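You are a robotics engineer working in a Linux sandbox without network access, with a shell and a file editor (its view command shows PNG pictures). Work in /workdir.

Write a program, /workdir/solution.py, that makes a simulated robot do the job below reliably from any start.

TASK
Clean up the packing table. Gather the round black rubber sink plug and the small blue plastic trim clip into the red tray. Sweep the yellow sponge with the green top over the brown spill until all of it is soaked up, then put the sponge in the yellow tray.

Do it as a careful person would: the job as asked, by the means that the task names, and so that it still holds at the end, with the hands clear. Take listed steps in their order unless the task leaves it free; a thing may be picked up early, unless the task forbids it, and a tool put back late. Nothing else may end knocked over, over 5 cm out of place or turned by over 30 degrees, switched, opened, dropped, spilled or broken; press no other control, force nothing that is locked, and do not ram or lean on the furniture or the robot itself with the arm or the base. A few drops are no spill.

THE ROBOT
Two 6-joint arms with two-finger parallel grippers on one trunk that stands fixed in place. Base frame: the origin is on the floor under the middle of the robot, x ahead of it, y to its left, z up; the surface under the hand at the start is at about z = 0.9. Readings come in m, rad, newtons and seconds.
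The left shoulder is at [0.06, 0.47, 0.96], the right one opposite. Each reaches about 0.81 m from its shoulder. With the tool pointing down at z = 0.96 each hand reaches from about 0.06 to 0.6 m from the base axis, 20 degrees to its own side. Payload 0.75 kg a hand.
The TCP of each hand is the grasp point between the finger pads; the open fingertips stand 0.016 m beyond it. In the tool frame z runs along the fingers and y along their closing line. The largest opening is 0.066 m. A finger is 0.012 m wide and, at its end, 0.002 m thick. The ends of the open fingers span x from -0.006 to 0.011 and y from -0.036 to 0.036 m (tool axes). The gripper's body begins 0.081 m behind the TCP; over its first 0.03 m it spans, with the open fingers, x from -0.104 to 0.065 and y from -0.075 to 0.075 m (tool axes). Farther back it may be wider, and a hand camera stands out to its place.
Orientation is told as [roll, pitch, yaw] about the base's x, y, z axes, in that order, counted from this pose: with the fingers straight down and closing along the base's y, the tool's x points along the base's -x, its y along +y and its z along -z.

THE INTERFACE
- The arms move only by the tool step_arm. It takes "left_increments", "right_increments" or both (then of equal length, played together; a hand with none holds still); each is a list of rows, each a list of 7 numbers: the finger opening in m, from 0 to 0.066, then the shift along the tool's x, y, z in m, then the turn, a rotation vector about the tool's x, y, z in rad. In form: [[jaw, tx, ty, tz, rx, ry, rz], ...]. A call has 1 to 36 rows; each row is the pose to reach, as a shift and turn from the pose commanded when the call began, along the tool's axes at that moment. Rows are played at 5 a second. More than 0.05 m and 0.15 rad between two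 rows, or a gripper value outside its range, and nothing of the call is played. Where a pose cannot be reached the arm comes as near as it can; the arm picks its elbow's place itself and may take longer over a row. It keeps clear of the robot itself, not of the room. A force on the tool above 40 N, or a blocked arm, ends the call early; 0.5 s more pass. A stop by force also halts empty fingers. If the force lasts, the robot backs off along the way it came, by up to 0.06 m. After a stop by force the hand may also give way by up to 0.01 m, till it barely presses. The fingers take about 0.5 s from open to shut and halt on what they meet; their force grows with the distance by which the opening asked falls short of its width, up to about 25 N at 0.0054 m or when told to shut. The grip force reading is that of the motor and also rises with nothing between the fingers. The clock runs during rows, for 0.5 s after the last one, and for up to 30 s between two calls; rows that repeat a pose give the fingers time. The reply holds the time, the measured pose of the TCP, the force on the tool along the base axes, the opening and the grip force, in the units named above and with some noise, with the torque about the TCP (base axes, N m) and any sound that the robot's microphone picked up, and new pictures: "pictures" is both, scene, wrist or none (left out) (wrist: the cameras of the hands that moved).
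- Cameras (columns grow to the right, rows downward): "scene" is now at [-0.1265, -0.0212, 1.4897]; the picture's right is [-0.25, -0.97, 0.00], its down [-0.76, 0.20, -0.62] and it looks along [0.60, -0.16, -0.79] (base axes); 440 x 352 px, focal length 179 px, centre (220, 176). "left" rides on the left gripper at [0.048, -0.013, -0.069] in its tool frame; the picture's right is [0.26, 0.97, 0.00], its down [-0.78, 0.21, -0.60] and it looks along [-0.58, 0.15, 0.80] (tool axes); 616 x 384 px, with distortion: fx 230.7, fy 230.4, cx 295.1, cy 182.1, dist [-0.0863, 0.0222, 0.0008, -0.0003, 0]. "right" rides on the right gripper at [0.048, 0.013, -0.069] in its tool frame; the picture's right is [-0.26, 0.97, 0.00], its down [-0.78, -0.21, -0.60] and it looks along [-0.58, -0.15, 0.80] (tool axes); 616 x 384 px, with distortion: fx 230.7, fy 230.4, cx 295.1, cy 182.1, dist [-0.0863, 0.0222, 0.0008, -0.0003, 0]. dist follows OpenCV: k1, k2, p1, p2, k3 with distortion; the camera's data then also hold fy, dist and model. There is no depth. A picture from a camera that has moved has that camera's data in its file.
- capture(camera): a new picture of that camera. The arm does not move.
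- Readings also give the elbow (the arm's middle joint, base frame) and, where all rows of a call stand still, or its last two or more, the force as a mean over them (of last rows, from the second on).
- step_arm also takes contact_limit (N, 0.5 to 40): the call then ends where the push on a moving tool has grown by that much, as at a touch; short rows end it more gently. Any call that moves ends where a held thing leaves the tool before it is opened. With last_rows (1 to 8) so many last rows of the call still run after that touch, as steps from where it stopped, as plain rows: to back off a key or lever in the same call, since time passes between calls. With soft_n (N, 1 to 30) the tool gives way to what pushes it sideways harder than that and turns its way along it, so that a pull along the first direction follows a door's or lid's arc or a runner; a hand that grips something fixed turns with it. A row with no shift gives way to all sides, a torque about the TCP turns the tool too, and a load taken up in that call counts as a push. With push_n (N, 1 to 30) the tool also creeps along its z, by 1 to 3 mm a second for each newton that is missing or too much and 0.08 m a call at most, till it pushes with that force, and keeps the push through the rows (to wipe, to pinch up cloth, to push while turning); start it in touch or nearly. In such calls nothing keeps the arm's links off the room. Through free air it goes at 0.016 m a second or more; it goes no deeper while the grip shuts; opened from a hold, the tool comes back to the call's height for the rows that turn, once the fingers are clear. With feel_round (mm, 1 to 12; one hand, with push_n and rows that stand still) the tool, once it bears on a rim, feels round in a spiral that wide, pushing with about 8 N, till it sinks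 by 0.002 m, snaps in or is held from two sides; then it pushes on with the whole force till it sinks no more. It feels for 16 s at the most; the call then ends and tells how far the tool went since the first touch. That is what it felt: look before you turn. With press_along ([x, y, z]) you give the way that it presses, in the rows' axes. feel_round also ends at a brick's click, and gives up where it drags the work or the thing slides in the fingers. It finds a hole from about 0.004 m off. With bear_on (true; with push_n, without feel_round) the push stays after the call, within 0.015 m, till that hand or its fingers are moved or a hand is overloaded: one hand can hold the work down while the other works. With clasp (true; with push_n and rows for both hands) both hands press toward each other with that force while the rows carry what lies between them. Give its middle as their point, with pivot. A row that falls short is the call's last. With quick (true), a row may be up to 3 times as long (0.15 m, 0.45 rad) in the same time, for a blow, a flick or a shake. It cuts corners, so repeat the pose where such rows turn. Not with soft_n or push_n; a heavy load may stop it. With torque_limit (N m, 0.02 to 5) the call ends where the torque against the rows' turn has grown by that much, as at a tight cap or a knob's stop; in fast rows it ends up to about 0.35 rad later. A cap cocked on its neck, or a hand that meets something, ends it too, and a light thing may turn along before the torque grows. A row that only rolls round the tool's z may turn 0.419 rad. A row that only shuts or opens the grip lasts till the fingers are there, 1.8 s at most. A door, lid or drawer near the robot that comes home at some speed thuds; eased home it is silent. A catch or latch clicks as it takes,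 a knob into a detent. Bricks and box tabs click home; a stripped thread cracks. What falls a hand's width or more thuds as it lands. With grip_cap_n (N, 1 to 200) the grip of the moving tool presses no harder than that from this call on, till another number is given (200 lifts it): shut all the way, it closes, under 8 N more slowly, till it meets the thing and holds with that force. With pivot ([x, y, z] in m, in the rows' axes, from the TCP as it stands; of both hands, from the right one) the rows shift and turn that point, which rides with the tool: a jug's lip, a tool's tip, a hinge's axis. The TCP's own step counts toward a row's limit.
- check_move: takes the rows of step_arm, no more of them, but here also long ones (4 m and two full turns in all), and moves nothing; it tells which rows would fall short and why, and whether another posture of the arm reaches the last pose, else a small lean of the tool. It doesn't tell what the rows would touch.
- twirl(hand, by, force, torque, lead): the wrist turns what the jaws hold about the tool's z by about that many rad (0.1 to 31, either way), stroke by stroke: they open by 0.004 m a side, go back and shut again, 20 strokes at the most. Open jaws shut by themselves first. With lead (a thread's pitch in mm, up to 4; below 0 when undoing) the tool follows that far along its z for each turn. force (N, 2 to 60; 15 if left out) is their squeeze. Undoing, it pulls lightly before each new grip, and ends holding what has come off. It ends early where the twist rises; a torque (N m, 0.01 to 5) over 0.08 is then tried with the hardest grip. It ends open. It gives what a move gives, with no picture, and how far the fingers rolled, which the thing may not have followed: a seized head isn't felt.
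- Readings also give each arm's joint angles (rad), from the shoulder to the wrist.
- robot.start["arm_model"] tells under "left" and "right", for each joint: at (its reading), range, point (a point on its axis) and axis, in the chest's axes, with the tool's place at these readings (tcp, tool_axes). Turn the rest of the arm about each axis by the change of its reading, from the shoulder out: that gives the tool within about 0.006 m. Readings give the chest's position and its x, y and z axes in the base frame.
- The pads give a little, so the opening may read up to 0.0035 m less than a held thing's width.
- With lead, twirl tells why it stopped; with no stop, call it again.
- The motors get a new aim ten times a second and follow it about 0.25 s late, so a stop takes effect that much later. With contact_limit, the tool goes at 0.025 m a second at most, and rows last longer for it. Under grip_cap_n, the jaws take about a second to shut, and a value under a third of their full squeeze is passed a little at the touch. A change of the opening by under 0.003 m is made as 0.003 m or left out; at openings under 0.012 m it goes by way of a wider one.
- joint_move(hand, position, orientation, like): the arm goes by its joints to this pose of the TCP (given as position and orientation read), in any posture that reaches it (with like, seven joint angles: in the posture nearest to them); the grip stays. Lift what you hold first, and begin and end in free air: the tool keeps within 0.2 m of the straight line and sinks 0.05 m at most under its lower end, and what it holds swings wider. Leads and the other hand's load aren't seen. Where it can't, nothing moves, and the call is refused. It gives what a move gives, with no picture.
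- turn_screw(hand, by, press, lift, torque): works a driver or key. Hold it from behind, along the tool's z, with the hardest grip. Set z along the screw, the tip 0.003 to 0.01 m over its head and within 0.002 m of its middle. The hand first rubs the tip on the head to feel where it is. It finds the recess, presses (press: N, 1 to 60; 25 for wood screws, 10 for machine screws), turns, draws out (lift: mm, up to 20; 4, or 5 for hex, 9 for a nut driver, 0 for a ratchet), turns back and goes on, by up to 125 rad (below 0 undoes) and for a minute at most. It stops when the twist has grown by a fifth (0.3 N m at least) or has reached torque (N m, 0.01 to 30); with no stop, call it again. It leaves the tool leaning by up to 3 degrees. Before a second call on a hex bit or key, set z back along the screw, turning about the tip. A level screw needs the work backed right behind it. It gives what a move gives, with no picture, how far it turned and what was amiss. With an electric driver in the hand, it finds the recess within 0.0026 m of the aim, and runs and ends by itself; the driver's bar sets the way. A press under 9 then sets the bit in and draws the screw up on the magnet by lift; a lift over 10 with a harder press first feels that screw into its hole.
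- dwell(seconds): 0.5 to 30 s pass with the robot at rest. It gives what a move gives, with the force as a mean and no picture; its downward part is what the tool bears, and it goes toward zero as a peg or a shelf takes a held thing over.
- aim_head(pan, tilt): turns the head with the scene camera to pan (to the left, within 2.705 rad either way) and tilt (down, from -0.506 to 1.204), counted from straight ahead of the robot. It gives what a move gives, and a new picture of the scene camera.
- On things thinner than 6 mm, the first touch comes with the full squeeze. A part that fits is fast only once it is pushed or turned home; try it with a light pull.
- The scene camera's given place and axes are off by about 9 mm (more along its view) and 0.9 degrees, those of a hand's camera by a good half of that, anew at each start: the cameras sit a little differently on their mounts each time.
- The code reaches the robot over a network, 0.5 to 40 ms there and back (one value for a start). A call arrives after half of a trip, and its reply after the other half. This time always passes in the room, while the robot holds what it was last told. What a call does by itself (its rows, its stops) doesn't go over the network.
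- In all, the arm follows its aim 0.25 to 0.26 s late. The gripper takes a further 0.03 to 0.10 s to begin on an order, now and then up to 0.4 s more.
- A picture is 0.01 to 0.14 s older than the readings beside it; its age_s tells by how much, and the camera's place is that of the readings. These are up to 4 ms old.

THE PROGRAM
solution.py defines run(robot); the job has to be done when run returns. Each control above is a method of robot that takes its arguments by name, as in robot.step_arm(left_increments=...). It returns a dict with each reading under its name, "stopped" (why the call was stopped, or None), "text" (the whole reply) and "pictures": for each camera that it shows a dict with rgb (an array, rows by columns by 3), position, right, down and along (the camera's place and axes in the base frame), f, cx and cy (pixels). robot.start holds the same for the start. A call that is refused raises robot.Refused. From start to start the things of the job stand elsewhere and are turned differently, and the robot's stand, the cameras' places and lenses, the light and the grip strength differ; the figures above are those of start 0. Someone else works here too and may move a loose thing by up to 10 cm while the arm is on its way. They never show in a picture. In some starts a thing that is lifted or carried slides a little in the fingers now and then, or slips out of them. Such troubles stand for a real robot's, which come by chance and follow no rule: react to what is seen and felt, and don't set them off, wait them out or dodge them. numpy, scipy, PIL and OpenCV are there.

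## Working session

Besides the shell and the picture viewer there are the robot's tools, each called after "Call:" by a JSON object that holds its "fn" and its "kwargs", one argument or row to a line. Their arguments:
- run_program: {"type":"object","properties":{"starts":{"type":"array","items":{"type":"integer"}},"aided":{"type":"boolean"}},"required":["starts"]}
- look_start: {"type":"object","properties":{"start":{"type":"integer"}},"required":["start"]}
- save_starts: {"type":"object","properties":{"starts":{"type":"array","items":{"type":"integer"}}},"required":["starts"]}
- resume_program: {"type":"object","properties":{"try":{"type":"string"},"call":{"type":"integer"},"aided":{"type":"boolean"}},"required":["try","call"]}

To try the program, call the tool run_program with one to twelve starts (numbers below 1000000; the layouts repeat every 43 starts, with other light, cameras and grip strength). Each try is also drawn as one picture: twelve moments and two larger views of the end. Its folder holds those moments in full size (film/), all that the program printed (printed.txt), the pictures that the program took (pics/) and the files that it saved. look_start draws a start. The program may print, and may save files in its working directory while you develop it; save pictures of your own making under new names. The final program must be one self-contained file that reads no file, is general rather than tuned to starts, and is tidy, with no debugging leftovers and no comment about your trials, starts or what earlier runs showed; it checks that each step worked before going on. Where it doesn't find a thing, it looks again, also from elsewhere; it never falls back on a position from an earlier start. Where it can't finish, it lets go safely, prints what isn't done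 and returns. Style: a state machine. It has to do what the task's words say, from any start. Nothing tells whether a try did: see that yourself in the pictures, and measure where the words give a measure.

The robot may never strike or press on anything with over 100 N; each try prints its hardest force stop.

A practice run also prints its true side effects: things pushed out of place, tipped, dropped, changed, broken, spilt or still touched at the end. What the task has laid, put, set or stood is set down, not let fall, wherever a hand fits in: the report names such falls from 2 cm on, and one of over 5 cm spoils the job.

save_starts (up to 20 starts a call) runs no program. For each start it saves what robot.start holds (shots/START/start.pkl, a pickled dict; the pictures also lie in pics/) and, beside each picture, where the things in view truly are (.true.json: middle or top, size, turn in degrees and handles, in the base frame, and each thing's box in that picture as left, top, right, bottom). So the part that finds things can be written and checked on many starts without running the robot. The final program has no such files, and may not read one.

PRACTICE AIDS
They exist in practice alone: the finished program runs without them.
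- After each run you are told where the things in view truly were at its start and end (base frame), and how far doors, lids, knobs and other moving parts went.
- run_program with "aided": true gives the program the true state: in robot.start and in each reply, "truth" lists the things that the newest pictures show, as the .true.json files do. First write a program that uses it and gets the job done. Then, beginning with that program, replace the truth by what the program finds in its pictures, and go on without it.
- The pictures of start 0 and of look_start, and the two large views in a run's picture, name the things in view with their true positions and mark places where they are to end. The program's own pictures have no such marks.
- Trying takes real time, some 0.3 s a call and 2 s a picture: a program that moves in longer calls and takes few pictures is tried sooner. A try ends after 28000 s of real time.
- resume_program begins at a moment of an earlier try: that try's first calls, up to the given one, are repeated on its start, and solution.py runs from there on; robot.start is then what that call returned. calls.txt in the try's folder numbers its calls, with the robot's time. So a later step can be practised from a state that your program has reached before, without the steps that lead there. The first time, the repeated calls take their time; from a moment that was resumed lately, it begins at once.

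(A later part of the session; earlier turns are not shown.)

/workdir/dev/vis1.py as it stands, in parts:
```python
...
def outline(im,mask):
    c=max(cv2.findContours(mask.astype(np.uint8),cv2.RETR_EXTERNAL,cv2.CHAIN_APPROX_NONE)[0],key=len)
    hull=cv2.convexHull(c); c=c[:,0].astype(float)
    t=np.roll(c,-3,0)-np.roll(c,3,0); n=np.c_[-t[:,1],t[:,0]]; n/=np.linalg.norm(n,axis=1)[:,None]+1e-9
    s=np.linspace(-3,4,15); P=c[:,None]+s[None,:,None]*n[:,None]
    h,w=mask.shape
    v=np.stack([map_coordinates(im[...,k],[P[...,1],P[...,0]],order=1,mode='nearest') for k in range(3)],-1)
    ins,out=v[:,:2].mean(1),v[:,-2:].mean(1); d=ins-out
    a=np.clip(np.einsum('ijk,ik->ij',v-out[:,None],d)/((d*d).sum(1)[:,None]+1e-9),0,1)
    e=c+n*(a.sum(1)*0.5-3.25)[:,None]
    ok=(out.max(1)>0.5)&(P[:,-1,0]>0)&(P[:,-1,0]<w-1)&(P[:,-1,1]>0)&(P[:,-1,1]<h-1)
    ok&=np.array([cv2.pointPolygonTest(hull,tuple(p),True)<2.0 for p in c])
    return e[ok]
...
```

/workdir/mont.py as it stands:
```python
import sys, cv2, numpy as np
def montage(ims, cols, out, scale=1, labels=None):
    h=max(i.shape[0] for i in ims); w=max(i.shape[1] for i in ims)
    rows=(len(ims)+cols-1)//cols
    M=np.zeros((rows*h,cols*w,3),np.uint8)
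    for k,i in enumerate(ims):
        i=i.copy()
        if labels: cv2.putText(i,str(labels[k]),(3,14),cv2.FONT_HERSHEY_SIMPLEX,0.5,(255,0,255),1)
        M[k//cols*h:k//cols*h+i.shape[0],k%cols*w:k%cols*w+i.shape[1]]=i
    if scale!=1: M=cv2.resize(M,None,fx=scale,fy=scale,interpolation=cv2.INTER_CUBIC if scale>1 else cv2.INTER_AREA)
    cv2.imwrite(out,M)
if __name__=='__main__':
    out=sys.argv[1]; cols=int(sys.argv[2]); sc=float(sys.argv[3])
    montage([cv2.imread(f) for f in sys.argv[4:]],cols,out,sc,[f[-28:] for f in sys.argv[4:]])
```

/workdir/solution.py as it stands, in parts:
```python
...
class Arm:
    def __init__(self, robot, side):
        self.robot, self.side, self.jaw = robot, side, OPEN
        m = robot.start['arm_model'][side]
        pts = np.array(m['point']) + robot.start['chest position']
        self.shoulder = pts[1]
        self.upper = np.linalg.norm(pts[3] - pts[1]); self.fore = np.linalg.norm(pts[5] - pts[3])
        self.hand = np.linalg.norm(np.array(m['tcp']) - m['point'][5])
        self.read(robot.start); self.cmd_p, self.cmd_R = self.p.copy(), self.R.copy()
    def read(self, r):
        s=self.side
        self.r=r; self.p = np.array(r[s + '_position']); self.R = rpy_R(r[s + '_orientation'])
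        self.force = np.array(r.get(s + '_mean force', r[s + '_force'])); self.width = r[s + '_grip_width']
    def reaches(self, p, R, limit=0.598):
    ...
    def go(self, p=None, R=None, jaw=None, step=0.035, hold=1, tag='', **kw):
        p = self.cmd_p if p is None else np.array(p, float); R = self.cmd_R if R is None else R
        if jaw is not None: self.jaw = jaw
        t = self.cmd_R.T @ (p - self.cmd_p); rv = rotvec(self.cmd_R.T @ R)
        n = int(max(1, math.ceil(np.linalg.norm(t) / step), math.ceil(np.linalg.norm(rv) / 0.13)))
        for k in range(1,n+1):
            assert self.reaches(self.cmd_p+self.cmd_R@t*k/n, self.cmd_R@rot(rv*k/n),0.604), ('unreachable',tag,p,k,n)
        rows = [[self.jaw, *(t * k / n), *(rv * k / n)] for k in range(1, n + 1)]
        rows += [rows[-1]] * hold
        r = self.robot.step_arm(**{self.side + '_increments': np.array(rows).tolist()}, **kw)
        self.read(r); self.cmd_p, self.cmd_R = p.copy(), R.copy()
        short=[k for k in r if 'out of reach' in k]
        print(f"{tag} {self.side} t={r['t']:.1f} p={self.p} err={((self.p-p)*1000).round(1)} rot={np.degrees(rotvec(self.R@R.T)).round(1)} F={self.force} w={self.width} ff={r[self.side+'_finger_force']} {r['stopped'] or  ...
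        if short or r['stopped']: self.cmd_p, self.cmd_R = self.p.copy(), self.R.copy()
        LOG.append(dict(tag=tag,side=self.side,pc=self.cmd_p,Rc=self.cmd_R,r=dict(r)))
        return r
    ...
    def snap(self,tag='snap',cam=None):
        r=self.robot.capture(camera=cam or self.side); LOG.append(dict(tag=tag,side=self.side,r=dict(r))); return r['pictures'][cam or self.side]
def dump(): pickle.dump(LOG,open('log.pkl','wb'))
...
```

View /workdir/tmp/a.png

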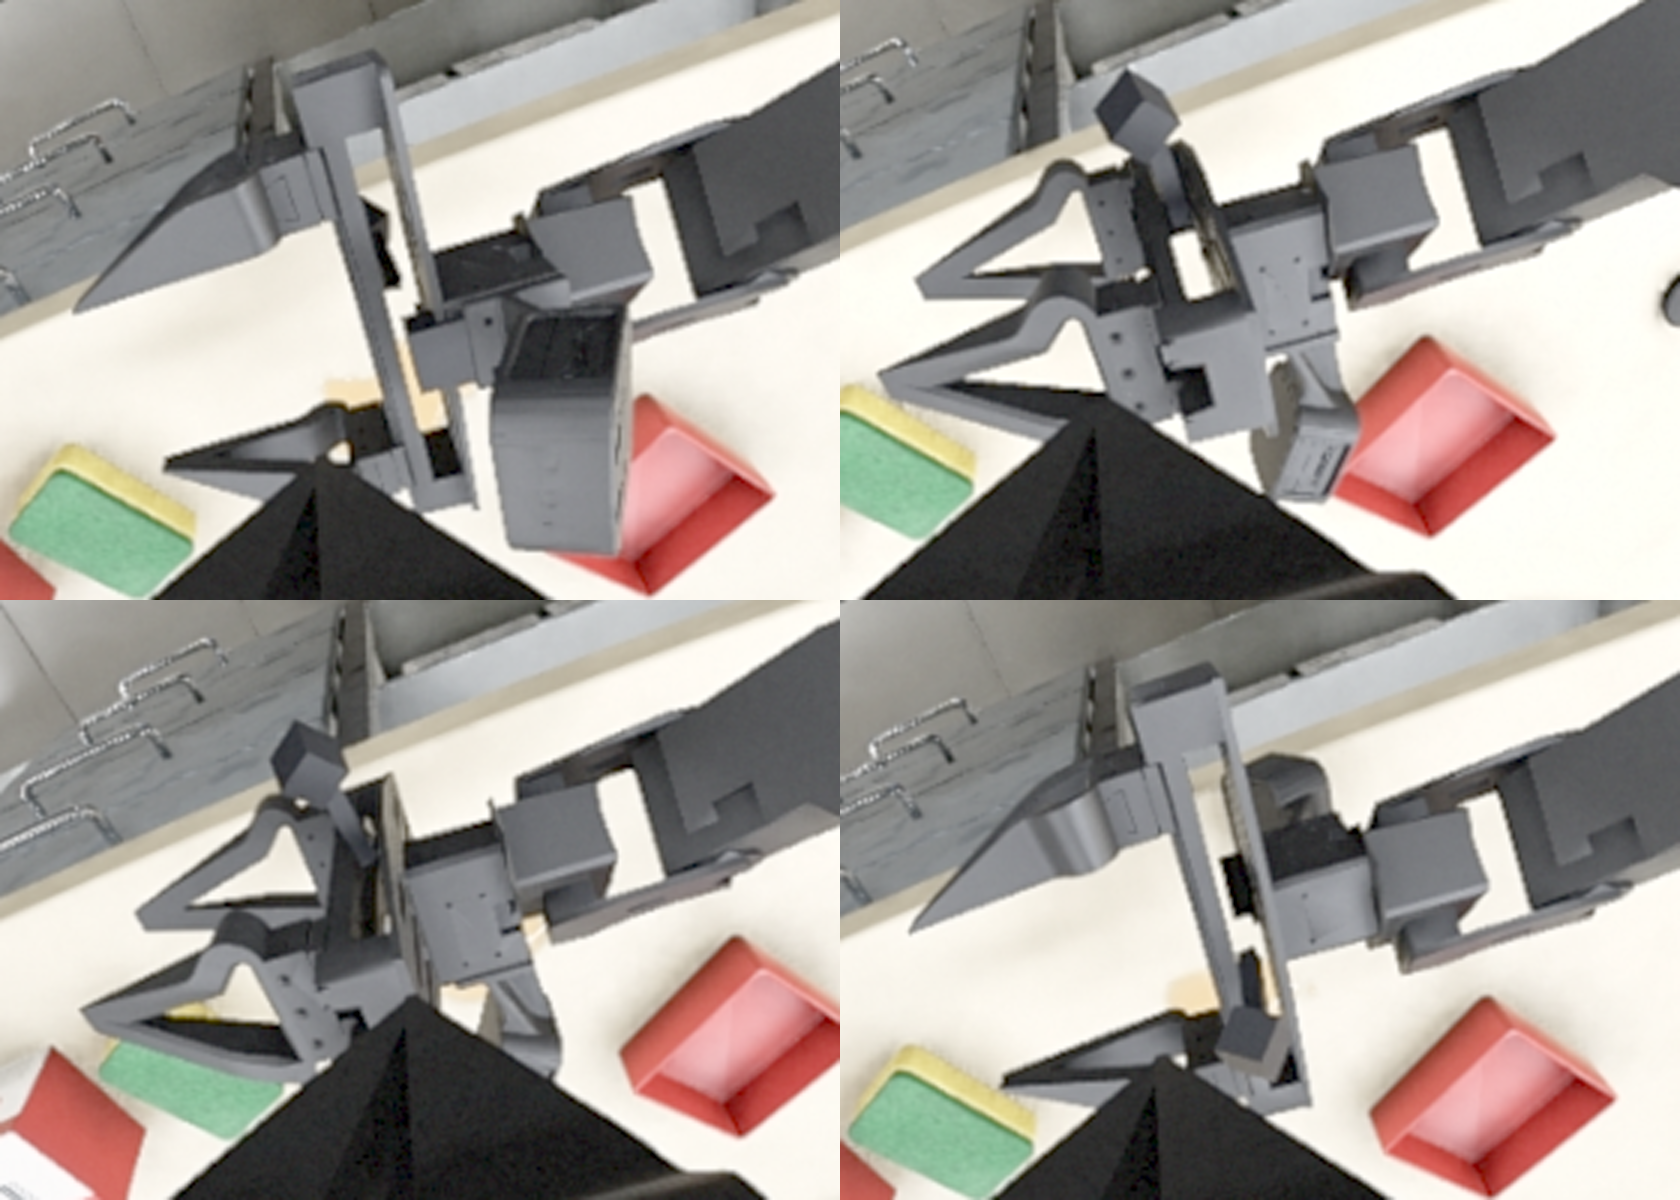

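```bash
cd /workdir; cat > dev/core.py <<'E'
import math
from dataclasses import dataclass

import cv2
import numpy as np
from scipy.ndimage import map_coordinates
from scipy.optimize import least_squares
from scipy.spatial.transform import Rotation

TABLE = 0.9
OPEN = 0.066
TIP_CORNER = np.array([0.006, 0.0, 0.016])
UP = np.array([0.0, 0.0, 1.0])
DOWN = np.diag([-1.0, 1.0, -1.0])
X, Y, Z, YAW, LEAN, ROLL = range(6)


# ---------------------------------------------------------------- geometry

def rot(vector):
    return cv2.Rodrigues(np.asarray(vector, float))[0]


def wrap(angle, period=2 * math.pi):
    return (angle + period / 2) % period - period / 2


def heading(angle):
    return np.array([math.cos(angle), math.sin(angle)])


def tool_axes(pose):
    return Rotation.from_euler("xyz", [pose[ROLL], -pose[LEAN], pose[YAW]]).as_matrix() @ DOWN


def slab(length, width, radius, heights):
    arc = np.linspace(0, math.pi / 2, 5)
    corner = np.c_[length / 2 - radius * (1 - np.cos(arc)), width / 2 - radius * (1 - np.sin(arc))]
    ring = np.vstack([corner * s for s in ((1, 1), (-1, 1), (-1, -1), (1, -1))])
    return np.vstack([np.c_[ring, np.full(len(ring), z)] for z in heights])


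def rings(*sections):
    arc = np.linspace(0, 2 * math.pi, 24, endpoint=False)
    return np.vstack([np.c_[r * np.cos(arc), r * np.sin(arc), np.full(24, z)] for r, z in sections])


def hull(points):
    return points[cv2.convexHull(points.astype(np.float32), returnPoints=False)[:, 0]]


def outside(points, polygon):
    edge = np.roll(polygon, -1, 0) - polygon
    normal = np.c_[edge[:, 1], -edge[:, 0]] / (np.linalg.norm(edge, axis=1)[:, None] + 1e-12)
    return (points @ normal.T - (polygon * normal).sum(1)).max(1)


@dataclass(frozen=True, eq=False)
class Thing:
    name: str
    colour: str
    parts: tuple
    period: float

    def placed(self, place):
        turn = rot([0, 0, place[2]])
        return [part @ turn.T + [place[0], place[1], TABLE] for part in self.parts]


def on_its_side(points):
    return points @ rot([0, math.pi / 2 + 0.24, 0]).T + [0.001, 0, 0.0072]


PLUG = Thing("sink plug", "dark", (rings((0.020, 0.0), (0.0235, 0.008), (0.0235, 0.011)),), 0.0)
CLIP = Thing("trim clip", "blue", (on_its_side(rings((0.0095, -0.012), (0.0095, -0.010))),
                                   on_its_side(rings((0.004, -0.010), (0.0045, 0.007), (0.001, 0.012)))), 2 * math.pi)
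SPONGE = Thing("sponge", "green", (slab(0.095, 0.065, 0.008, (0.026, 0.032)),), math.pi)
RED_TRAY = Thing("red tray", "red", (slab(0.11, 0.11, 0.004, (0.0, 0.04)),), math.pi / 2)
YELLOW_TRAY = Thing("yellow tray", "yellow", (slab(0.12, 0.12, 0.004, (0.0, 0.03)),), math.pi / 2)


# ---------------------------------------------------------------- seeing

class View:
    def __init__(self, picture):
        self.position = np.array(picture["position"], float)
        self.axes = np.column_stack([picture["right"], picture["down"], picture["along"]])
        self.pivot = self.position
        self.f = picture["f"]
        self.lens = np.array([[self.f, 0, picture["cx"]], [0, picture.get("fy", self.f), picture["cy"]], [0, 0, 1]])
        self.dist = np.array(picture.get("dist", np.zeros(5)), float)
        rgb = np.asarray(picture["rgb"], np.float32)
        sample = rgb[::4, ::4].reshape(-1, 3)
        high, low = sample.max(1), sample.min(1)
        pale = sample[low >= 0.65 * high]
        white = np.median(pale[pale.max(1) >= np.percentile(pale.max(1), 70)], 0)
        self.image = cv2.GaussianBlur(rgb, (0, 0), 0.6) / np.maximum(white, 1)
        self.fingers = np.zeros(rgb.shape[:2], bool)

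    def mask(self, colour):
        r, g, b = cv2.split(self.image)
        high = self.image.max(2)
        if colour == "red":
            found = (r - np.maximum(g, b) > 0.25 * r) & (r > 0.2) & (g - b < 0.3 * (r - b))
        elif colour == "green":
            found = (g - np.maximum(r, b) > 0.13 * g) & (g > 0.12)
        elif colour == "yellow":
            found = (np.minimum(r, g) - b > 0.3 * high) & (high > 0.35) & (g > 0.7 * r) & (g < 1.15 * r)
        elif colour == "blue":
            found = (b - r > 0.07 + 0.1 * b) & (b > 1.08 * g)
        else:
            found = (high < 0.55) & (high - self.image.min(2) < 0.13)
        return found & ~self.fingers

    def flat(self, pixels):
        pixels = np.asarray(pixels, float).reshape(-1, 1, 2)
        return cv2.undistortPointsIter(pixels, self.lens, self.dist, None, None, (3, 20, 1e-7))[:, 0]

    def rays(self, pixels):
        flat = self.flat(pixels)
        return np.c_[flat, np.ones(len(flat))] @ self.axes.T

    def on_table(self, pixels, height=0.0):
        rays = self.rays(pixels)
        reach = (TABLE + height - self.position[2]) / np.minimum(rays[:, 2], -1e-3)
        return self.position[:2] + rays[:, :2] * reach[:, None]

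    def silhouette(self, points, error=(0.0, 0.0, 0.0)):
        tilt = rot([error[0], error[1], 0])
        position = self.pivot + tilt @ (self.position - self.pivot) + UP * error[2]
        seen = (points - position) @ (tilt @ self.axes)
        return hull(seen[:, :2] / np.maximum(seen[:, 2:], 1e-3))

    def blobs(self, colour):
        contours = cv2.findContours(self.mask(colour).astype(np.uint8), cv2.RETR_CCOMP, cv2.CHAIN_APPROX_NONE)
        return [c[:, 0] for c, link in zip(contours[0], contours[1][0]) if link[3] < 0] if contours[0] else []

    def edge(self, contour, convex):
        border = cv2.convexHull(contour)
        tangent = (np.roll(contour, -2, 0) - np.roll(contour, 2, 0)).astype(float)
        normal = np.c_[-tangent[:, 1], tangent[:, 0]] / (np.linalg.norm(tangent, axis=1)[:, None] + 1e-9)
        across = contour[:, None] + np.linspace(-3, 4, 15)[None, :, None] * normal[:, None]
        where = [across[..., 1], across[..., 0]]
        colour = np.stack([map_coordinates(c, where, order=1, mode="nearest") for c in cv2.split(self.image)], -1)
        inner, outer = colour[:, :2].mean(1), colour[:, -2:].mean(1)
        step = inner - outer
        share = np.einsum("ijk,ik->ij", colour - outer[:, None], step) / ((step ** 2).sum(1)[:, None] + 1e-9)
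        points = contour + normal * (np.clip(share, 0, 1).sum(1) * 0.5 - 3.25)[:, None]
        good = outer.max(1) > 0.4
        good &= map_coordinates(self.fingers.astype(float), where, order=0, cval=1.0).max(1) == 0
        if convex:
            good &= np.array([cv2.pointPolygonTest(border, (float(u), float(v)), True) < 2 for u, v in contour])
        return points[good]


def in_work_area(xy):
    return 0.15 < xy[0] < 0.80 and abs(xy[1]) < 0.55


def overlap(a, b):
    a, b = (1000 * a).astype(np.float32), (1000 * b).astype(np.float32)
    common = cv2.intersectConvexConvex(a, b)[0]
    return common / max(cv2.contourArea(a) + cv2.contourArea(b) - common, 1e-6)


def centroid(polygon):
    m = cv2.moments((1000 * polygon).astype(np.float32))
    return np.array([m["m10"], m["m01"]]) / (1000 * m["m00"]) if m["m00"] else polygon.mean(0)


@dataclass
class Sighting:
    place: np.ndarray
    match: float
    contour: np.ndarray


def candidates(view, thing):
    middle = np.vstack(thing.parts)[:, 2].mean()
    found = []
    for contour in view.blobs(thing.colour):
        if len(contour) < 4:
            continue
        corners = (contour[:, None] + [[-0.5, 0], [0.5, 0], [0, -0.5], [0, 0.5]]).reshape(-1, 2)
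        border = hull(corners)
        xy = view.on_table(centroid(border), middle)[0]
        if not in_work_area(xy):
            continue
        shape = view.flat(border)
        filled = min(1.0, (cv2.contourArea(contour) + len(contour) / 2) / cv2.contourArea(border.astype(np.float32)) / 0.7)
        best = None
        for yaw in np.arange(0, max(thing.period, 0.1), math.pi / 12):
            model = view.silhouette(np.vstack(thing.placed([*xy, yaw])))
            match = filled * overlap(shape, model + centroid(shape) - centroid(model))
            if best is None or match > best.match:
                best = Sighting(np.r_[xy, yaw], match, contour)
            if match < 0.15:
                break
        found.append(best)
    return sorted(found, key=lambda s: -s.match)


def refine(view, thing, sighting, doubt):
    points = view.edge(sighting.contour, len(thing.parts) == 1)
    if len(points) < 12:
        return None
    points = view.flat(points)
    weight = math.sqrt(min(1.0, 30 / len(points)))

    def misfit(x):
        parts = [outside(points, view.silhouette(part, x[3:])) for part in thing.placed(x)]
        return np.min(parts, 0) * view.f

    def cost(x):
        off = misfit(x)
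        soft = np.sign(off) * np.sqrt(2 * np.log1p(off ** 2 / 2))
        return np.r_[soft * weight / 0.6, x[3:] / doubt, (x[2] - sighting.place[2]) / 1.0]

    scale = [0.002, 0.002, 0.05, 0.01, 0.01, 0.002]
    x = least_squares(cost, np.r_[sighting.place, 0, 0, 0], x_scale=scale, max_nfev=40).x
    return x[:3], x[3:], float(np.median(np.abs(misfit(x))))


# ---------------------------------------------------------------- one arm

class Hand:
    def __init__(self, robot, side):
        self.robot, self.side, self.jaw = robot, side, OPEN
        model = robot.start["arm_model"][side]
        joints = np.array(model["point"]) + robot.start["chest position"]
        self.shoulder = joints[1]
        self.upper_arm = np.linalg.norm(joints[3] - joints[1])
        self.forearm = np.linalg.norm(joints[5] - joints[3])
        self.length = np.linalg.norm(np.array(model["tcp"]) - model["point"][5])
        self.tilt, self.rise = np.eye(3), 0.0
        self.mount = np.zeros(3)
        self.backdrop = None
        self.read(robot.start)
        self.sent = self.reading

    def read(self, reply):
        axes = Rotation.from_euler("xyz", reply[self.side + "_orientation"]).as_matrix() @ DOWN
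        self.reading = (np.array(reply[self.side + "_position"], float), axes)
        self.force = np.array(reply.get(self.side + "_mean force", reply[self.side + "_force"]))
        self.width = reply[self.side + "_grip_width"]
        self.picture = reply.get("pictures", {}).get(self.side)

    def bearing(self, xy):
        return math.atan2(xy[1] - self.shoulder[1], xy[0] - self.shoulder[0])

    def to_pose(self, position, axes):
        roll, pitch, yaw = Rotation.from_matrix(self.tilt @ axes @ DOWN).as_euler("xyz")
        bearing = self.bearing(position)
        return np.r_[position + UP * self.rise, bearing + wrap(yaw - bearing), -pitch, roll]

    def from_pose(self, pose):
        return pose[:3] - UP * self.rise, self.tilt.T @ tool_axes(pose)

    @property
    def pose(self):
        return self.to_pose(*self.reading)

    @property
    def aim(self):
        return self.to_pose(*self.sent)

    def reaches(self, pose, spare=0.012):
        position, axes = self.from_pose(pose)
        wrist = position - self.length * axes[:, 2] - self.shoulder
        span = np.linalg.norm(wrist)
        if not 0.2 < span < self.upper_arm + self.forearm - spare:
            return False
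        bearing = math.atan2(wrist[1], wrist[0])
        slope = math.asin(wrist[2] / span) - math.acos(
            (span ** 2 + self.forearm ** 2 - self.upper_arm ** 2) / (2 * span * self.forearm))
        forearm = np.r_[heading(bearing) * math.cos(slope), math.sin(slope)]
        return math.acos(forearm @ axes[:, 2]) < 2.15 and abs(pose[YAW] - bearing) < 2.7

    def move(self, *waypoints, jaw=None, stride=0.03, rest=1, look=False, **options):
        self.jaw = self.jaw if jaw is None else float(np.clip(jaw, 0, OPEN))
        path = [self.aim]
        for goal in waypoints:
            change = goal - path[-1]
            count = math.ceil(max(np.linalg.norm(change[:3]) / stride, np.abs(change[3:]).sum() / 0.13, 1))
            path += list(np.linspace(path[-1], goal, count + 1)[1:])
        path = path[1:] + [path[-1]] * rest
        while path:
            part, path = [self.from_pose(pose) for pose in path[:36]], path[36:]
            origin, axes = self.sent
            rows = [[self.jaw, *(axes.T @ (p - origin)), *Rotation.from_matrix(axes.T @ a).as_rotvec()] for p, a in part]
            if look and not path:
                options["pictures"] = "wrist"
            reply = self.robot.step_arm(**{self.side + "_increments": np.array(rows).tolist()}, **options)
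            self.read(reply)
            self.sent = part[-1]
            if reply["stopped"] or "out of reach" in reply["text"]:
                self.sent = self.reading
                return False
        return True

    def settle(self, goal, tolerance=0.001, tries=6):
        for _ in range(tries):
            error = goal - self.pose
            if np.linalg.norm(error[:3]) < tolerance and np.abs(error[3:]).max() < 0.02:
                break
            self.move(self.aim + error)

    def look(self):
        if self.picture is None:
            self.move(look=True)
        view = View(self.picture)
        position, axes = self.reading
        if self.width > OPEN - 0.001:
            bright = view.image.min(2)
            self.backdrop = bright if self.backdrop is None else np.maximum(self.backdrop, bright)
            view.fingers = cv2.dilate((self.backdrop < 0.55).astype(np.uint8), np.ones((3, 3))) > 0
        view.pivot = position + UP * self.rise
        view.position = view.pivot + self.tilt @ (view.position - position + axes @ self.mount)
        view.axes = self.tilt @ view.axes
        return view

    def calibrate(self):
        view = View(self.picture)
        position, axes = self.reading
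        dark = cv2.resize(self.backdrop, None, fx=4, fy=4) < 0.55
        corners = []
        for inward, left in ((1, 95), (-1, 295)):
            window = dark[4 * 60:4 * 220, 4 * left:4 * (left + 200)].astype(np.uint8)
            _, labels, stats, _ = cv2.connectedComponentsWithStats(window)
            v, u = np.nonzero(labels == 1 + np.argmax(stats[1:, cv2.CC_STAT_AREA]))
            sideways = 1.0 if (inward == 1) == (self.side == "left") else 0.2
            k = np.argmax(inward * sideways * u - v)
            corners.append([(u[k] - 1.5) / 4 + left, (v[k] - 1.5) / 4 + 60])
        rays = view.rays(corners) @ axes
        pair = np.column_stack([-rays[0], rays[1]])
        depths = np.linalg.lstsq(pair, [0, OPEN, 0], rcond=None)[0]
        mount = TIP_CORNER - depths @ rays / 2 - axes.T @ (view.position - position)
        good = np.linalg.norm(pair @ depths - [0, OPEN, 0]) < 0.0015 and np.linalg.norm(mount) < 0.028
        if good:
            self.mount = mount
        return good

    def correct(self, error):
        self.tilt = rot([error[0], error[1], 0]) @ self.tilt
        self.rise += error[2]
E
cat > dev/proxy.py <<'E'


import pickle as _pk
np.set_printoptions(precision=4,suppress=True,linewidth=220)
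class Proxy:
    def __init__(s,robot): s._r=robot; s.start=robot.start; s.Refused=robot.Refused; s.log=[('start',{},dict(robot.start))]
    def __getattr__(s,n):
        f=getattr(s._r,n)
        def g(**k):
            r=f(**k); s.log.append((n,k,dict(r)))
            side='left' if 'left_increments' in k else 'right' if 'right_increments' in k else None
            if side:
                ex={a:b for a,b in k.items() if 'incr' not in a}
                short=[r[a] for a in r if 'out of reach' in a or 'sound' in a or 'hear' in a]
                print(f"  #{len(s.log)-1} {side[0]} t={r['t']:.1f} n={len(k[side+'_increments'])} p={r[side+'_position']} o={r[side+'_orientation']} F={r.get(side+'_mean force',r[side+'_force'])} w={r[side+'_grip_width']} ff={r[side+'_finger_force']} {ex or ''} {r['stopped'] or ''} {short or ''}")
            else: print(f"  #{len(s.log)-1} {n} {k}")
            return r
        return g
    def dump(s): _pk.dump(s.log,open('log.pkl','wb'))
_main=run
def run(robot):
    p=Proxy(robot)
    try: _main(p)
    finally: p.dump()
E
cat > dev/exp3.py <<'E'


def truth(r,name):
    return [t for t in r['truth'] if t['name']==name][0]
def see(h,thing,doubt):
    v=h.look(); c=candidates(v,thing)
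    print('cands',[(s.place,round(s.match,2)) for s in c[:2]])
    place,err,res=refine(v,thing,c[0],np.array(doubt)); h.correct(err)
    print('fit',place,'err',np.degrees(err[:2]),err[2],'res',res,'tilt',np.degrees(cv2.Rodrigues(h.tilt)[0].ravel()),'rise',h.rise)
    return place
def over(h,place,tipz,lean,along=0.0):
    b=h.bearing(place); yaw=b+wrap(place[2]-b,math.pi)
    pose=np.r_[place[:2]+along*heading(yaw),TABLE+tipz,yaw,lean,0]
    pose[:3]-=tool_axes(pose)[:,2]*0.016
    return pose
def run(robot):
    L,R=Hand(robot,'left'),Hand(robot,'right')
    R.look()
    s=np.array(truth(robot.start,'sponge')['centre'])
    L.move(np.array([0.2,0.45,1.12,0,0,0]))
    robot.aim_head(pan=0.0,tilt=0.85)
    R.move(np.r_[s[:2]+[-0.03,0.02],1.10,0.4,0,0],look=True); R.look()
    R.move(np.r_[s[:2]+[-0.02,0],1.05,0.7,0,0],look=True); R.look()
    print('cal',R.calibrate(),R.mount)
    p=see(R,SPONGE,[0.05,0.05,0.005])
    lean=0.3
    R.move(over(R,p,0.08,lean,-0.01),look=True,rest=2); p=see(R,SPONGE,[0.02,0.02,0.003])
    R.move(over(R,p,0.045,lean)); R.settle(over(R,p,0.045,lean)); p=see(R,SPONGE,[0.02,0.02,0.003])
    R.settle(over(R,p,0.038,lean),0.0006); p=see(R,SPONGE,[0.02,0.02,0.003])
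    for z in (0.032,0.027,0.022,0.016,0.012):
        g=over(R,p,z,lean); R.move(R.aim+g-R.pose,look=z in (0.027,0.012)); print('err',R.pose-g)
    for j in (0.06,0.055,0.05,0.045,0.04):
        R.move(jaw=j,rest=2)
    R.move(look=True)
    R.move(R.aim+[0,0,0.06,0,0,0],pictures='both')
    v=View(robot.capture(camera='scene')['pictures']['scene'])
E
cat dev/core.py dev/exp3.py dev/proxy.py > solution.py
```

```text
(no output)
```

Call:
{"fn": "run_program", "kwargs": {
  "starts": [3],
  "aided": true
}}

```text
start 3: the program ran to its end; ended at 44 s after 33 calls; force stops 0; side effects: wash sponge is still touched; picture: runs/005_start3/film.png
truly, at the start (base frame, m): trim clip middle [0.403, 0.346, 0.909], turned 179.0 degrees; parts tray middle [0.426, 0.131, 0.92], turned -27.0 degrees; sink plug middle [0.665, 0.199, 0.91], turned -20.0 degrees; sponge middle [0.319, -0.189, 0.916]; parts tray middle [0.617, -0.133, 0.915], turned -152.0 degrees; brake pad box middle [0.38, -0.4, 0.937], turned -86.0 degrees
truly, at the end (base frame, m): trim clip middle [0.403, 0.346, 0.909], turned 179.0 degrees; parts tray middle [0.426, 0.131, 0.92], turned -27.0 degrees; sink plug middle [0.665, 0.199, 0.91], turned -20.0 degrees; sponge middle [0.323, -0.18, 0.935]; parts tray middle [0.617, -0.133, 0.915], turned -152.0 degrees; brake pad box middle [0.38, -0.4, 0.937], turned -86.0 degrees; top packing table drawer middle [0.424, -0.355, 0.72], slid to 0.0 (shut 0.0, open 0.336); fuel filter box middle [0.38, -0.58, 0.97], turned -98.0 degrees; open job card middle [0.71, -0.38, 0.914], turned 90.0 degrees
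truly, parts that move: top packing table drawer slides from 0 (shut) to 336 (open) mm: 0 at the start, 0 to 0 on the way, 0 at the end; second packing table drawer slides from 0 (shut) to 336 (open) mm: 0 at the start, 0 to 0 on the way, 0 at the end
, -0.15] F=[-7.1, -11.0, -4.1] w=0.0659 ff=0.0   
  #18 r t=24.6 n=2 p=[0.2906, -0.1881, 0.969] o=[0.031, -0.312, -0.157] F=[-2.4, -3.7, 1.2] w=0.0659 ff=0.1   
  #19 r t=25.6 n=2 p=[0.2907, -0.188, 0.9691] o=[0.031, -0.312, -0.157] F=[-2.8, -4.4, -2.2] w=0.0659 ff=0.1   
  #20 r t=26.3 n=1 p=[0.2907, -0.188, 0.9692] o=[0.031, -0.312, -0.157] F=[-2.77, -4.01, -1.59] w=0.0659 ff=0.0 {'pictures': 'wrist'}  
cands [(array([ 0.2966, -0.1801,  1.309 ]), 0.52), (array([0.7884, 0.2031, 0.    ]), 0.07)]
fit [ 0.3202 -0.1858  1.4338] err [-0.1166 -0.6929] 0.01767785444156343 res 0.10043824478552674 tilt [-1.5286  0.0941 -0.0072] rise 0.0019049948676231332
  #21 r t=29.7 n=14 p=[0.3172, -0.1923, 0.9471] o=[-0.018, -0.338, 1.438] F=[-11.2, -7.5, -1.0] w=0.0659 ff=0.1   
err [-0.0024 -0.0018  0.0017  0.0047  0.0113 -0.02  ]
  #22 r t=30.6 n=2 p=[0.3202, -0.1895, 0.9419] o=[0.0, -0.332, 1.44] F=[-12.1, -8.8, 0.3] w=0.0659 ff=0.1 {'pictures': 'wrist'}  
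err [ 0.0006  0.001   0.0015  0.0067  0.0053 -0.0019]
  #23 r t=31.6 n=2 p=[0.3219, -0.1887, 0.9397] o=[-0.003, -0.333, 1.435] F=[1.1, -0.5, 10.5] w=0.0659 ff=0.0   
err [ 0.0023  0.0018  0.0043  0.0017  0.0063 -0.0051]
  #24 r t=32.5 n=2 p=[0.3219, -0.19, 0.9325] o=[-0.007, -0.332, 1.436] F=[2.5, 2.2, 14.3] w=0.0659 ff=0.1   
err [ 0.0023  0.0005  0.0031  0.0027  0.0053 -0.0091]
  #25 r t=33.5 n=2 p=[0.3215, -0.1887, 0.9297] o=[-0.003, -0.339, 1.436] F=[1.0, 0.7, 18.5] w=0.0659 ff=0.1 {'pictures': 'wrist'}  
err [ 0.0019  0.0018  0.0043  0.0027  0.0123 -0.0051]
  #26 r t=34.5 n=2 p=[0.3215, -0.189, 0.9294] o=[-0.003, -0.339, 1.435] F=[-0.77, -1.79, 16.41] w=0.0602 ff=0.1   
  #27 r t=35.4 n=2 p=[0.3223, -0.189, 0.9292] o=[-0.007, -0.338, 1.436] F=[1.75, -0.96, 16.65] w=0.055 ff=0.6   
  #28 r t=38.5 n=2 p=[0.3221, -0.1894, 0.9287] o=[-0.007, -0.336, 1.434] F=[0.61, -1.86, 14.88] w=0.0502 ff=0.5   
  #29 r t=39.7 n=2 p=[0.3219, -0.1898, 0.9284] o=[-0.005, -0.337, 1.435] F=[-0.74, -3.83, 14.74] w=0.0442 ff=1.9   
  #30 r t=41.0 n=2 p=[0.322, -0.1898, 0.9283] o=[-0.005, -0.337, 1.435] F=[-0.72, -3.56, 14.57] w=0.0406 ff=3.0   
  #31 r t=41.8 n=1 p=[0.322, -0.1898, 0.9283] o=[-0.005, -0.337, 1.435] F=[-0.68, -3.65, 14.36] w=0.0406 ff=2.9 {'pictures': 'wrist'}  
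  #32 r t=43.7 n=4 p=[0.3156, -0.1939, 0.9621] o=[0.049, -0.283, 1.419] F=[-2.9, -2.0, -2.6] w=0.04 ff=0.9 {'pictures': 'both'} stopped in row 4 (right hand): the held thing left the tool; the commanded pose is now the measured one 
  #33 capture {'camera': 'scene'}
```

```bash
cd /workdir; grep -v '^  #' runs/005_start3/printed.txt | head -12 | cut -c1-200; python3 mont.py tmp/b.png 3 0.75 $(ls runs/005_start3/pics/*right.png | tail -9)
```

```text
cal True [-0.0037 -0.0051 -0.    ]
cands [(array([ 0.3172, -0.1854,  1.309 ]), 0.87), (array([ 0.3425, -0.2304,  0.    ]), 0.0)]
fit [ 0.3234 -0.1847  1.4263] err [-1.0313 -0.7263] 0.003859383919770489 res 0.12718464203195395 tilt [-1.0313 -0.7263  0.    ] rise 0.003859383919770489
cands [(array([ 0.3204, -0.1951,  1.309 ]), 0.73)]
fit [ 0.3203 -0.1823  1.4184] err [0.8182 0.9355] -0.001503241526096531 res 0.14892242139435946 tilt [-0.2131  0.2092  0.0032] rise 0.0023561423936739583
cands [(array([ 0.3158, -0.1997,  2.8798]), 0.6), (array([0.765 , 0.2972, 0.    ]), 0.02)]
fit [ 0.2943 -0.1901  2.9969] err [-1.1989  0.5777] -0.018129001967614255 res 15.614646248895534 tilt [-1.412   0.787   0.0021] rise -0.015772859573940298
cands [(array([ 0.2966, -0.1801,  1.309 ]), 0.52), (array([0.7884, 0.2031, 0.    ]), 0.07)]
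fit [ 0.3202 -0.1858  1.4338] err [-0.1166 -0.6929] 0.01767785444156343 res 0.10043824478552674 tilt [-1.5286  0.0941 -0.0072] rise 0.0019049948676231332
err [-0.0024 -0.0018  0.0017  0.0047  0.0113 -0.02  ]
err [ 0.0006  0.001   0.0015  0.0067  0.0053 -0.0019]
err [ 0.0023  0.0018  0.0043  0.0017  0.0063 -0.0051]
```

View /workdir/tmp/b.png

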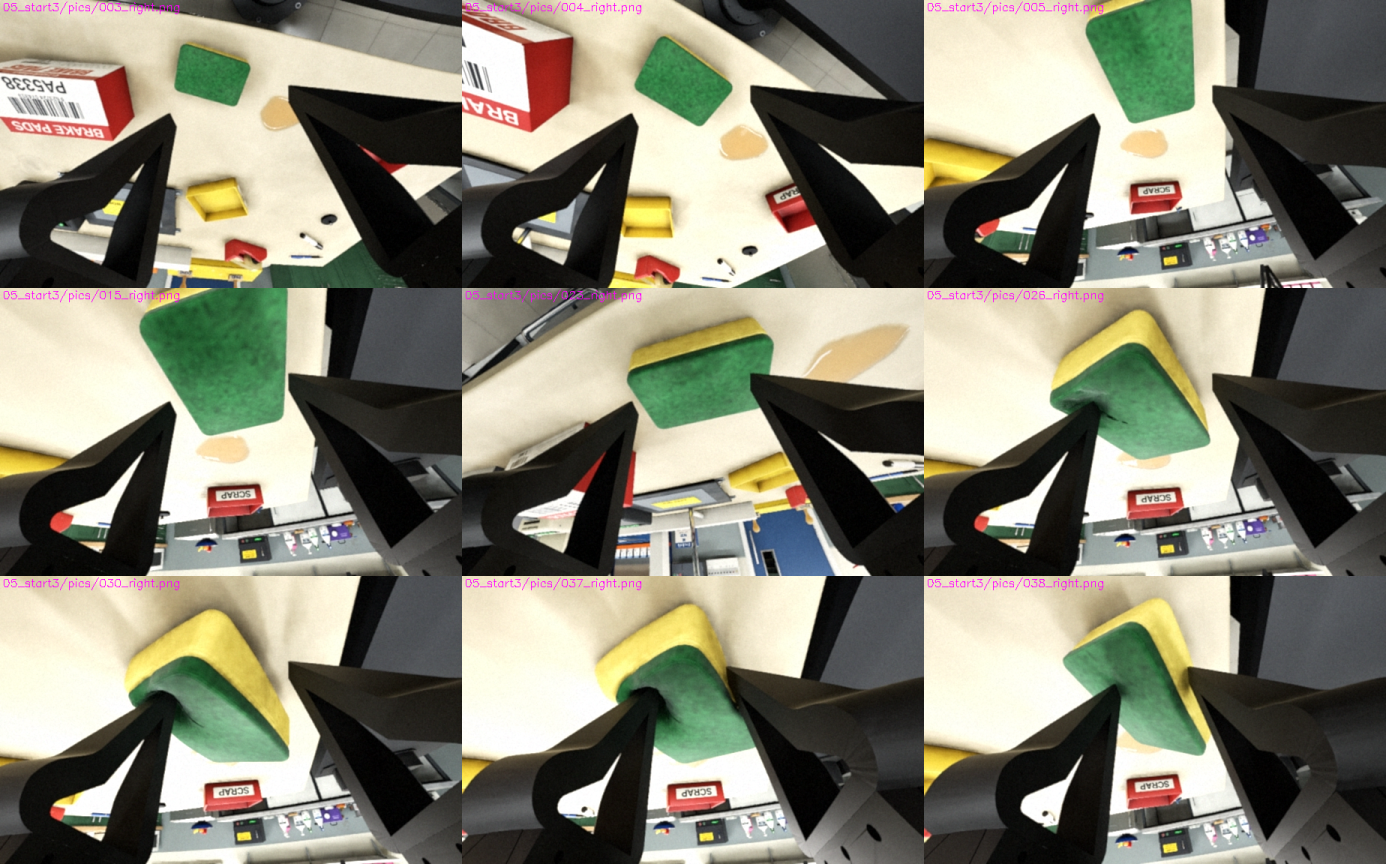

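```bash
cd /workdir; cat > dev/exp3.py <<'E'


def truth(r,name):
    return [t for t in r['truth'] if t['name']==name][0]
def see(h,thing,doubt,prev=None):
    v=h.look(); c=candidates(v,thing)[0]
    starts=[c.place+[0,0,k*thing.period/3] for k in range(3)]+([prev] if prev is not None else [])
    place,err,res=min((refine(v,thing,Sighting(s,0,c.contour),np.array(doubt)) for s in starts),key=lambda f:f[2])
    assert res<1
    h.correct(err)
    print('fit',place,'err',np.degrees(err[:2]),round(err[2],4),'res',round(res,2),'tilt',np.degrees(cv2.Rodrigues(h.tilt)[0].ravel()),'rise',round(h.rise,4))
    return place
def over(h,place,tipz,lean,along=0.0,side=0.0):
    b=h.bearing(place); yaw=b+wrap(place[2]-b,math.pi)
    pose=np.r_[place[:2]+along*heading(yaw)+side*heading(yaw+math.pi/2),TABLE+tipz,yaw,lean,0]
    pose[:3]-=tool_axes(pose)[:,2]*0.016
    return pose
def run(robot):
    L,R=Hand(robot,'left'),Hand(robot,'right')
    R.look()
    s=np.array(truth(robot.start,'sponge')['centre'])
    L.move(np.array([0.2,0.45,1.12,0,0,0]))
    robot.aim_head(pan=0.0,tilt=0.85)
    R.move(np.r_[s[:2]+[-0.03,0.02],1.10,0.4,0,0],look=True); R.look()
    R.move(np.r_[s[:2]+[-0.02,0],1.05,0.7,0,0],look=True); R.look()
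    print('cal',R.calibrate(),R.mount)
    p=see(R,SPONGE,[0.05,0.05,0.005])
    lean=0.3
    for side in (0,0.002,-0.002,0.004):
        print('=========',side)
        R.move(over(R,p,0.08,lean,-0.01),look=True,rest=2); p=see(R,SPONGE,[0.02,0.02,0.003],p)
        R.move(over(R,p,0.043,lean)); R.settle(over(R,p,0.043,lean,0,side),0.002,3); p=see(R,SPONGE,[0.02,0.02,0.003],p)
        for z in (0.038,0.035,0.031,0.026,0.020,0.014,0.012):
            g=over(R,p,z,lean,0,side); R.move(R.aim+g-R.pose,look=z in (0.012,)); e=R.pose-g; print('err side',e[:2]@heading(g[3]+math.pi/2),e)
        R.move(jaw=0.052,rest=2)
        R.move(jaw=0.04,rest=2,look=True)
        R.move(jaw=OPEN,rest=2)
        R.move(R.aim+[0,0,0.08,0,0,0])
E
cat dev/core.py dev/exp3.py dev/proxy.py > solution.py
```

```text
(no output)
```

Call:
{"fn": "run_program", "kwargs": {
  "starts": [3],
  "aided": true
}}

```text
start 3: the program crashed; ended at 42 s after 35 calls; force stops 0; side effects: wash sponge tipped; picture: runs/006_start3/film.png
truly, at the start (base frame, m): trim clip middle [0.403, 0.346, 0.909], turned 179.0 degrees; parts tray middle [0.426, 0.131, 0.92], turned -27.0 degrees; sink plug middle [0.665, 0.199, 0.91], turned -20.0 degrees; sponge middle [0.319, -0.189, 0.916]; parts tray middle [0.617, -0.133, 0.915], turned -152.0 degrees; brake pad box middle [0.38, -0.4, 0.937], turned -86.0 degrees
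truly, at the end (base frame, m): trim clip middle [0.403, 0.346, 0.909], turned 179.0 degrees; parts tray middle [0.426, 0.131, 0.92], turned -27.0 degrees; sink plug middle [0.665, 0.199, 0.91], turned -20.0 degrees; sponge middle [0.314, -0.187, 0.933]; parts tray middle [0.617, -0.133, 0.915], turned -152.0 degrees; brake pad box middle [0.38, -0.4, 0.937], turned -86.0 degrees; top packing table drawer middle [0.424, -0.355, 0.72], slid to 0.0 (shut 0.0, open 0.336); fuel filter box middle [0.38, -0.58, 0.97], turned -98.0 degrees; open job card middle [0.71, -0.38, 0.914], turned 90.0 degrees
truly, parts that move: top packing table drawer slides from 0 (shut) to 336 (open) mm: 0 at the start, 0 to 0 on the way, 0 at the end; second packing table drawer slides from 0 (shut) to 336 (open) mm: 0 at the start, 0 to 0 on the way, 0 at the end

err side 0.0011049161581435766 [-0.0009  0.0014  0.0003 -0.0036 -0.0047 -0.0009]
  #25 r t=30.9 n=2 p=[0.316, -0.1855, 0.9484] o=[-0.002, -0.309, 1.405] F=[1.7, 3.0, 8.1] w=0.0656 ff=0.4   
err side 0.000955387848528042 [-0.0009  0.0005 -0.0003 -0.0007  0.0023  0.0041]
  #26 r t=31.8 n=2 p=[0.3173, -0.1851, 0.9452] o=[-0.005, -0.312, 1.407] F=[0.5, 1.4, 8.6] w=0.0656 ff=0.1   
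err side -0.0002600873909656492 [0.0004 0.0009 0.0005 0.0013 0.0053 0.0012]
  #27 r t=32.8 n=2 p=[0.3175, -0.1866, 0.9411] o=[-0.007, -0.306, 1.41] F=[1.8, 0.8, 8.6] w=0.0656 ff=0.1   
err side -0.0007065215889386123 [ 0.0006 -0.0006  0.0014  0.0043 -0.0006 -0.0008]
  #28 r t=33.7 n=2 p=[0.3183, -0.1867, 0.934] o=[-0.014, -0.309, 1.405] F=[2.7, 0.5, 9.7] w=0.0659 ff=0.6   
err side -0.0015120172400176395 [ 0.0014 -0.0007  0.0003 -0.0007  0.0023 -0.0079]
  #29 r t=34.7 n=2 p=[0.3156, -0.1867, 0.9251] o=[0.002, -0.302, 1.398] F=[1.1, 0.7, 7.8] w=0.0656 ff=0.1   
err side 0.0011504574662682021 [-0.0013 -0.0007 -0.0026 -0.0076 -0.0047  0.0081]
  #30 r t=35.6 n=2 p=[0.3161, -0.1863, 0.9236] o=[-0.004, -0.3, 1.403] F=[1.5, -0.6, 6.9] w=0.0656 ff=0.1 {'pictures': 'wrist'}  
err side 0.0007238636212295875 [-0.0008 -0.0003 -0.0021 -0.0026 -0.0067  0.0021]
  #31 r t=36.8 n=2 p=[0.3158, -0.1856, 0.9237] o=[0.0, -0.304, 1.401] F=[-0.24, -0.71, 5.19] w=0.0518 ff=0.1   
  #32 r t=38.4 n=2 p=[0.3153, -0.1853, 0.9233] o=[-0.002, -0.304, 1.405] F=[-0.14, 0.23, 4.16] w=0.0397 ff=0.1 {'pictures': 'wrist'}  
  #33 r t=40.0 n=2 p=[0.3155, -0.1856, 0.9233] o=[-0.005, -0.302, 1.41] F=[1.68, 1.11, 1.31] w=0.0656 ff=0.0   
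  #34 r t=41.3 n=4 p=[0.3135, -0.1861, 0.9886] o=[0.024, -0.274, 1.407] F=[-0.2, 1.1, -9.5] w=0.0656 ff=0.2   
========= -0.002
  #35 r t=42.5 n=3 p=[0.3184, -0.1953, 0.9872] o=[0.005, -0.285, 1.401] F=[11.68, 11.42, 2.25] w=0.0656 ff=0.0 {'pictures': 'wrist'}  
Traceback (most recent call last):
  File "solution.py", line 406, in run
    try: _main(p)
         ~~~~~^^^
  File "solution.py", line 376, in run
    R.move(over(R,p,0.08,lean,-0.01),look=True,rest=2); p=see(R,SPONGE,[0.02,0.02,0.003],p)
                                                          ~~~^^^^^^^^^^^^^^^^^^^^^^^^^^^^^^
  File "solution.py", line 354, in see
    assert res<1
           ^^^^^
AssertionError
```

```bash
cd /workdir; sed -n 8,42p runs/006_start3/printed.txt | cut -c1-170; python3 mont.py tmp/b.png 4 0.7 $(ls runs/006_start3/pics/*right.png | tail -8)
```

```text
  #5 r t=9.8 n=11 p=[0.3221, -0.1983, 0.9884] o=[0.023, -0.309, 1.419] F=[9.68, 9.09, 3.16] w=0.0659 ff=0.1 {'pictures': 'wrist'}  
fit [ 0.3206 -0.1818  1.4186] err [0.7564 0.786 ] -0.0019 res 0.13 tilt [-0.216   0.2492  0.0031] rise 0.0021
  #6 r t=11.1 n=3 p=[0.3213, -0.1864, 0.9632] o=[-0.011, -0.323, 1.421] F=[2.5, -0.2, 7.0] w=0.0659 ff=0.1   
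  #7 r t=12.1 n=2 p=[0.3193, -0.1862, 0.9563] o=[-0.003, -0.304, 1.421] F=[1.3, -0.7, 4.4] w=0.0659 ff=0.1   
  #8 r t=12.8 n=1 p=[0.3192, -0.1862, 0.9561] o=[-0.003, -0.304, 1.421] F=[0.47, -1.26, 4.91] w=0.0659 ff=0.0 {'pictures': 'wrist'}  
fit [ 0.3198 -0.1822  4.5588] err [-0.1682  0.1404] -0.0002 res 0.18 tilt [-0.3842  0.3896  0.003 ] rise 0.0019
  #9 r t=13.9 n=2 p=[0.3192, -0.1869, 0.9506] o=[-0.007, -0.305, 1.419] F=[2.7, 1.8, 5.7] w=0.0659 ff=0.1   
err side -0.00012131694558670963 [ 0.0001 -0.     -0.0008  0.0001 -0.0027 -0.001 ]
  #10 r t=14.8 n=2 p=[0.3183, -0.1864, 0.95] o=[-0.005, -0.309, 1.419] F=[1.6, 0.4, 6.9] w=0.0659 ff=0.1   
err side 0.0008445847672642414 [-0.0008  0.0005  0.0016  0.0001  0.0013  0.001 ]
  #11 r t=15.8 n=2 p=[0.3184, -0.1864, 0.945] o=[-0.005, -0.309, 1.421] F=[0.2, 1.9, 7.5] w=0.0659 ff=0.1   
err side 0.0007457620686825711 [-0.0007  0.0005  0.0006  0.0021  0.0013  0.001 ]
  #12 r t=16.7 n=2 p=[0.3194, -0.1864, 0.9384] o=[-0.004, -0.305, 1.417] F=[0.1, 0.6, 7.1] w=0.0659 ff=0.0   
err side -0.00024246491713424207 [ 0.0003  0.0005 -0.001  -0.0019 -0.0027  0.002 ]
  #13 r t=17.7 n=2 p=[0.3191, -0.1872, 0.9331] o=[-0.009, -0.311, 1.419] F=[0.9, 1.4, 8.4] w=0.0659 ff=0.1   
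err side -6.839270237455628e-05 [ 0.     -0.0003 -0.0003  0.      0.0033 -0.003 ]
  #14 r t=18.6 n=2 p=[0.3198, -0.187, 0.9279] o=[-0.007, -0.306, 1.417] F=[1.8, 0.7, 8.1] w=0.0659 ff=0.0   
err side -0.0007295526221999574 [ 0.0007 -0.0001  0.0005 -0.0019 -0.0017 -0.001 ]
  #15 r t=19.6 n=2 p=[0.3193, -0.1877, 0.9254] o=[-0.009, -0.306, 1.417] F=[1.5, -0.1, 6.9] w=0.0659 ff=0.1 {'pictures': 'wrist'}  
err side -0.00034253552515376004 [ 0.0002 -0.0008  0.     -0.0019 -0.0017 -0.003 ]
  #16 r t=20.7 n=2 p=[0.3189, -0.1873, 0.925] o=[-0.007, -0.307, 1.419] F=[-0.04, -0.14, 5.54] w=0.0512 ff=4.9   
  #17 r t=22.2 n=2 p=[0.3188, -0.1869, 0.9251] o=[-0.003, -0.31, 1.421] F=[-1.73, -2.15, 4.56] w=0.0387 ff=6.9 {'pictures': 'wrist'} stopped in row 2 (right hand): the he
  #18 r t=23.4 n=2 p=[0.319, -0.1877, 0.9248] o=[-0.009, -0.307, 1.424] F=[1.46, 0.64, 0.66] w=0.0656 ff=0.1   
  #19 r t=24.7 n=4 p=[0.3187, -0.1879, 0.9933] o=[0.007, -0.288, 1.419] F=[0.8, 1.5, -9.0] w=0.0656 ff=0.0   
========= 0.002
  #20 r t=25.9 n=3 p=[0.3183, -0.196, 0.9876] o=[0.004, -0.29, 1.417] F=[11.63, 11.14, 2.06] w=0.0656 ff=0.1 {'pictures': 'wrist'}  
fit [ 0.3199 -0.1811  1.4039] err [0.1765 0.1784] 0.0003 res 0.13 tilt [-0.2077  0.568   0.0042] rise 0.0022
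  #21 r t=27.2 n=3 p=[0.322, -0.1867, 0.9633] o=[-0.023, -0.314, 1.414] F=[1.4, 0.2, 6.9] w=0.0656 ff=0.0   
  #22 r t=28.1 n=2 p=[0.3168, -0.185, 0.9556] o=[-0.014, -0.307, 1.405] F=[3.4, -0.1, 7.7] w=0.0656 ff=0.1   
  #23 r t=28.9 n=1 p=[0.3166, -0.1851, 0.9554] o=[-0.014, -0.307, 1.405] F=[2.16, -0.08, 6.73] w=0.0656 ff=0.0 {'pictures': 'wrist'}  
fit [ 0.3196 -0.1816  4.5455] err [-0.1133 -0.174 ] -0.0006 res 0.16 tilt [-0.3211  0.394   0.0033] rise 0.0016
  #24 r t=29.9 n=2 p=[0.316, -0.1846, 0.952] o=[-0.007, -0.302, 1.402] F=[0.8, 0.5, 5.7] w=0.0656 ff=0.0   
err side 0.0011049161581435766 [-0.0009  0.0014  0.0003 -0.0036 -0.0047 -0.0009]
  #25 r t=30.9 n=2 p=[0.316, -0.1855, 0.9484] o=[-0.002, -0.309, 1.405] F=[1.7, 3.0, 8.1] w=0.0656 ff=0.4   
err side 0.000955387848528042 [-0.0009  0.0005 -0.0003 -0.0007  0.0023  0.0041]
```

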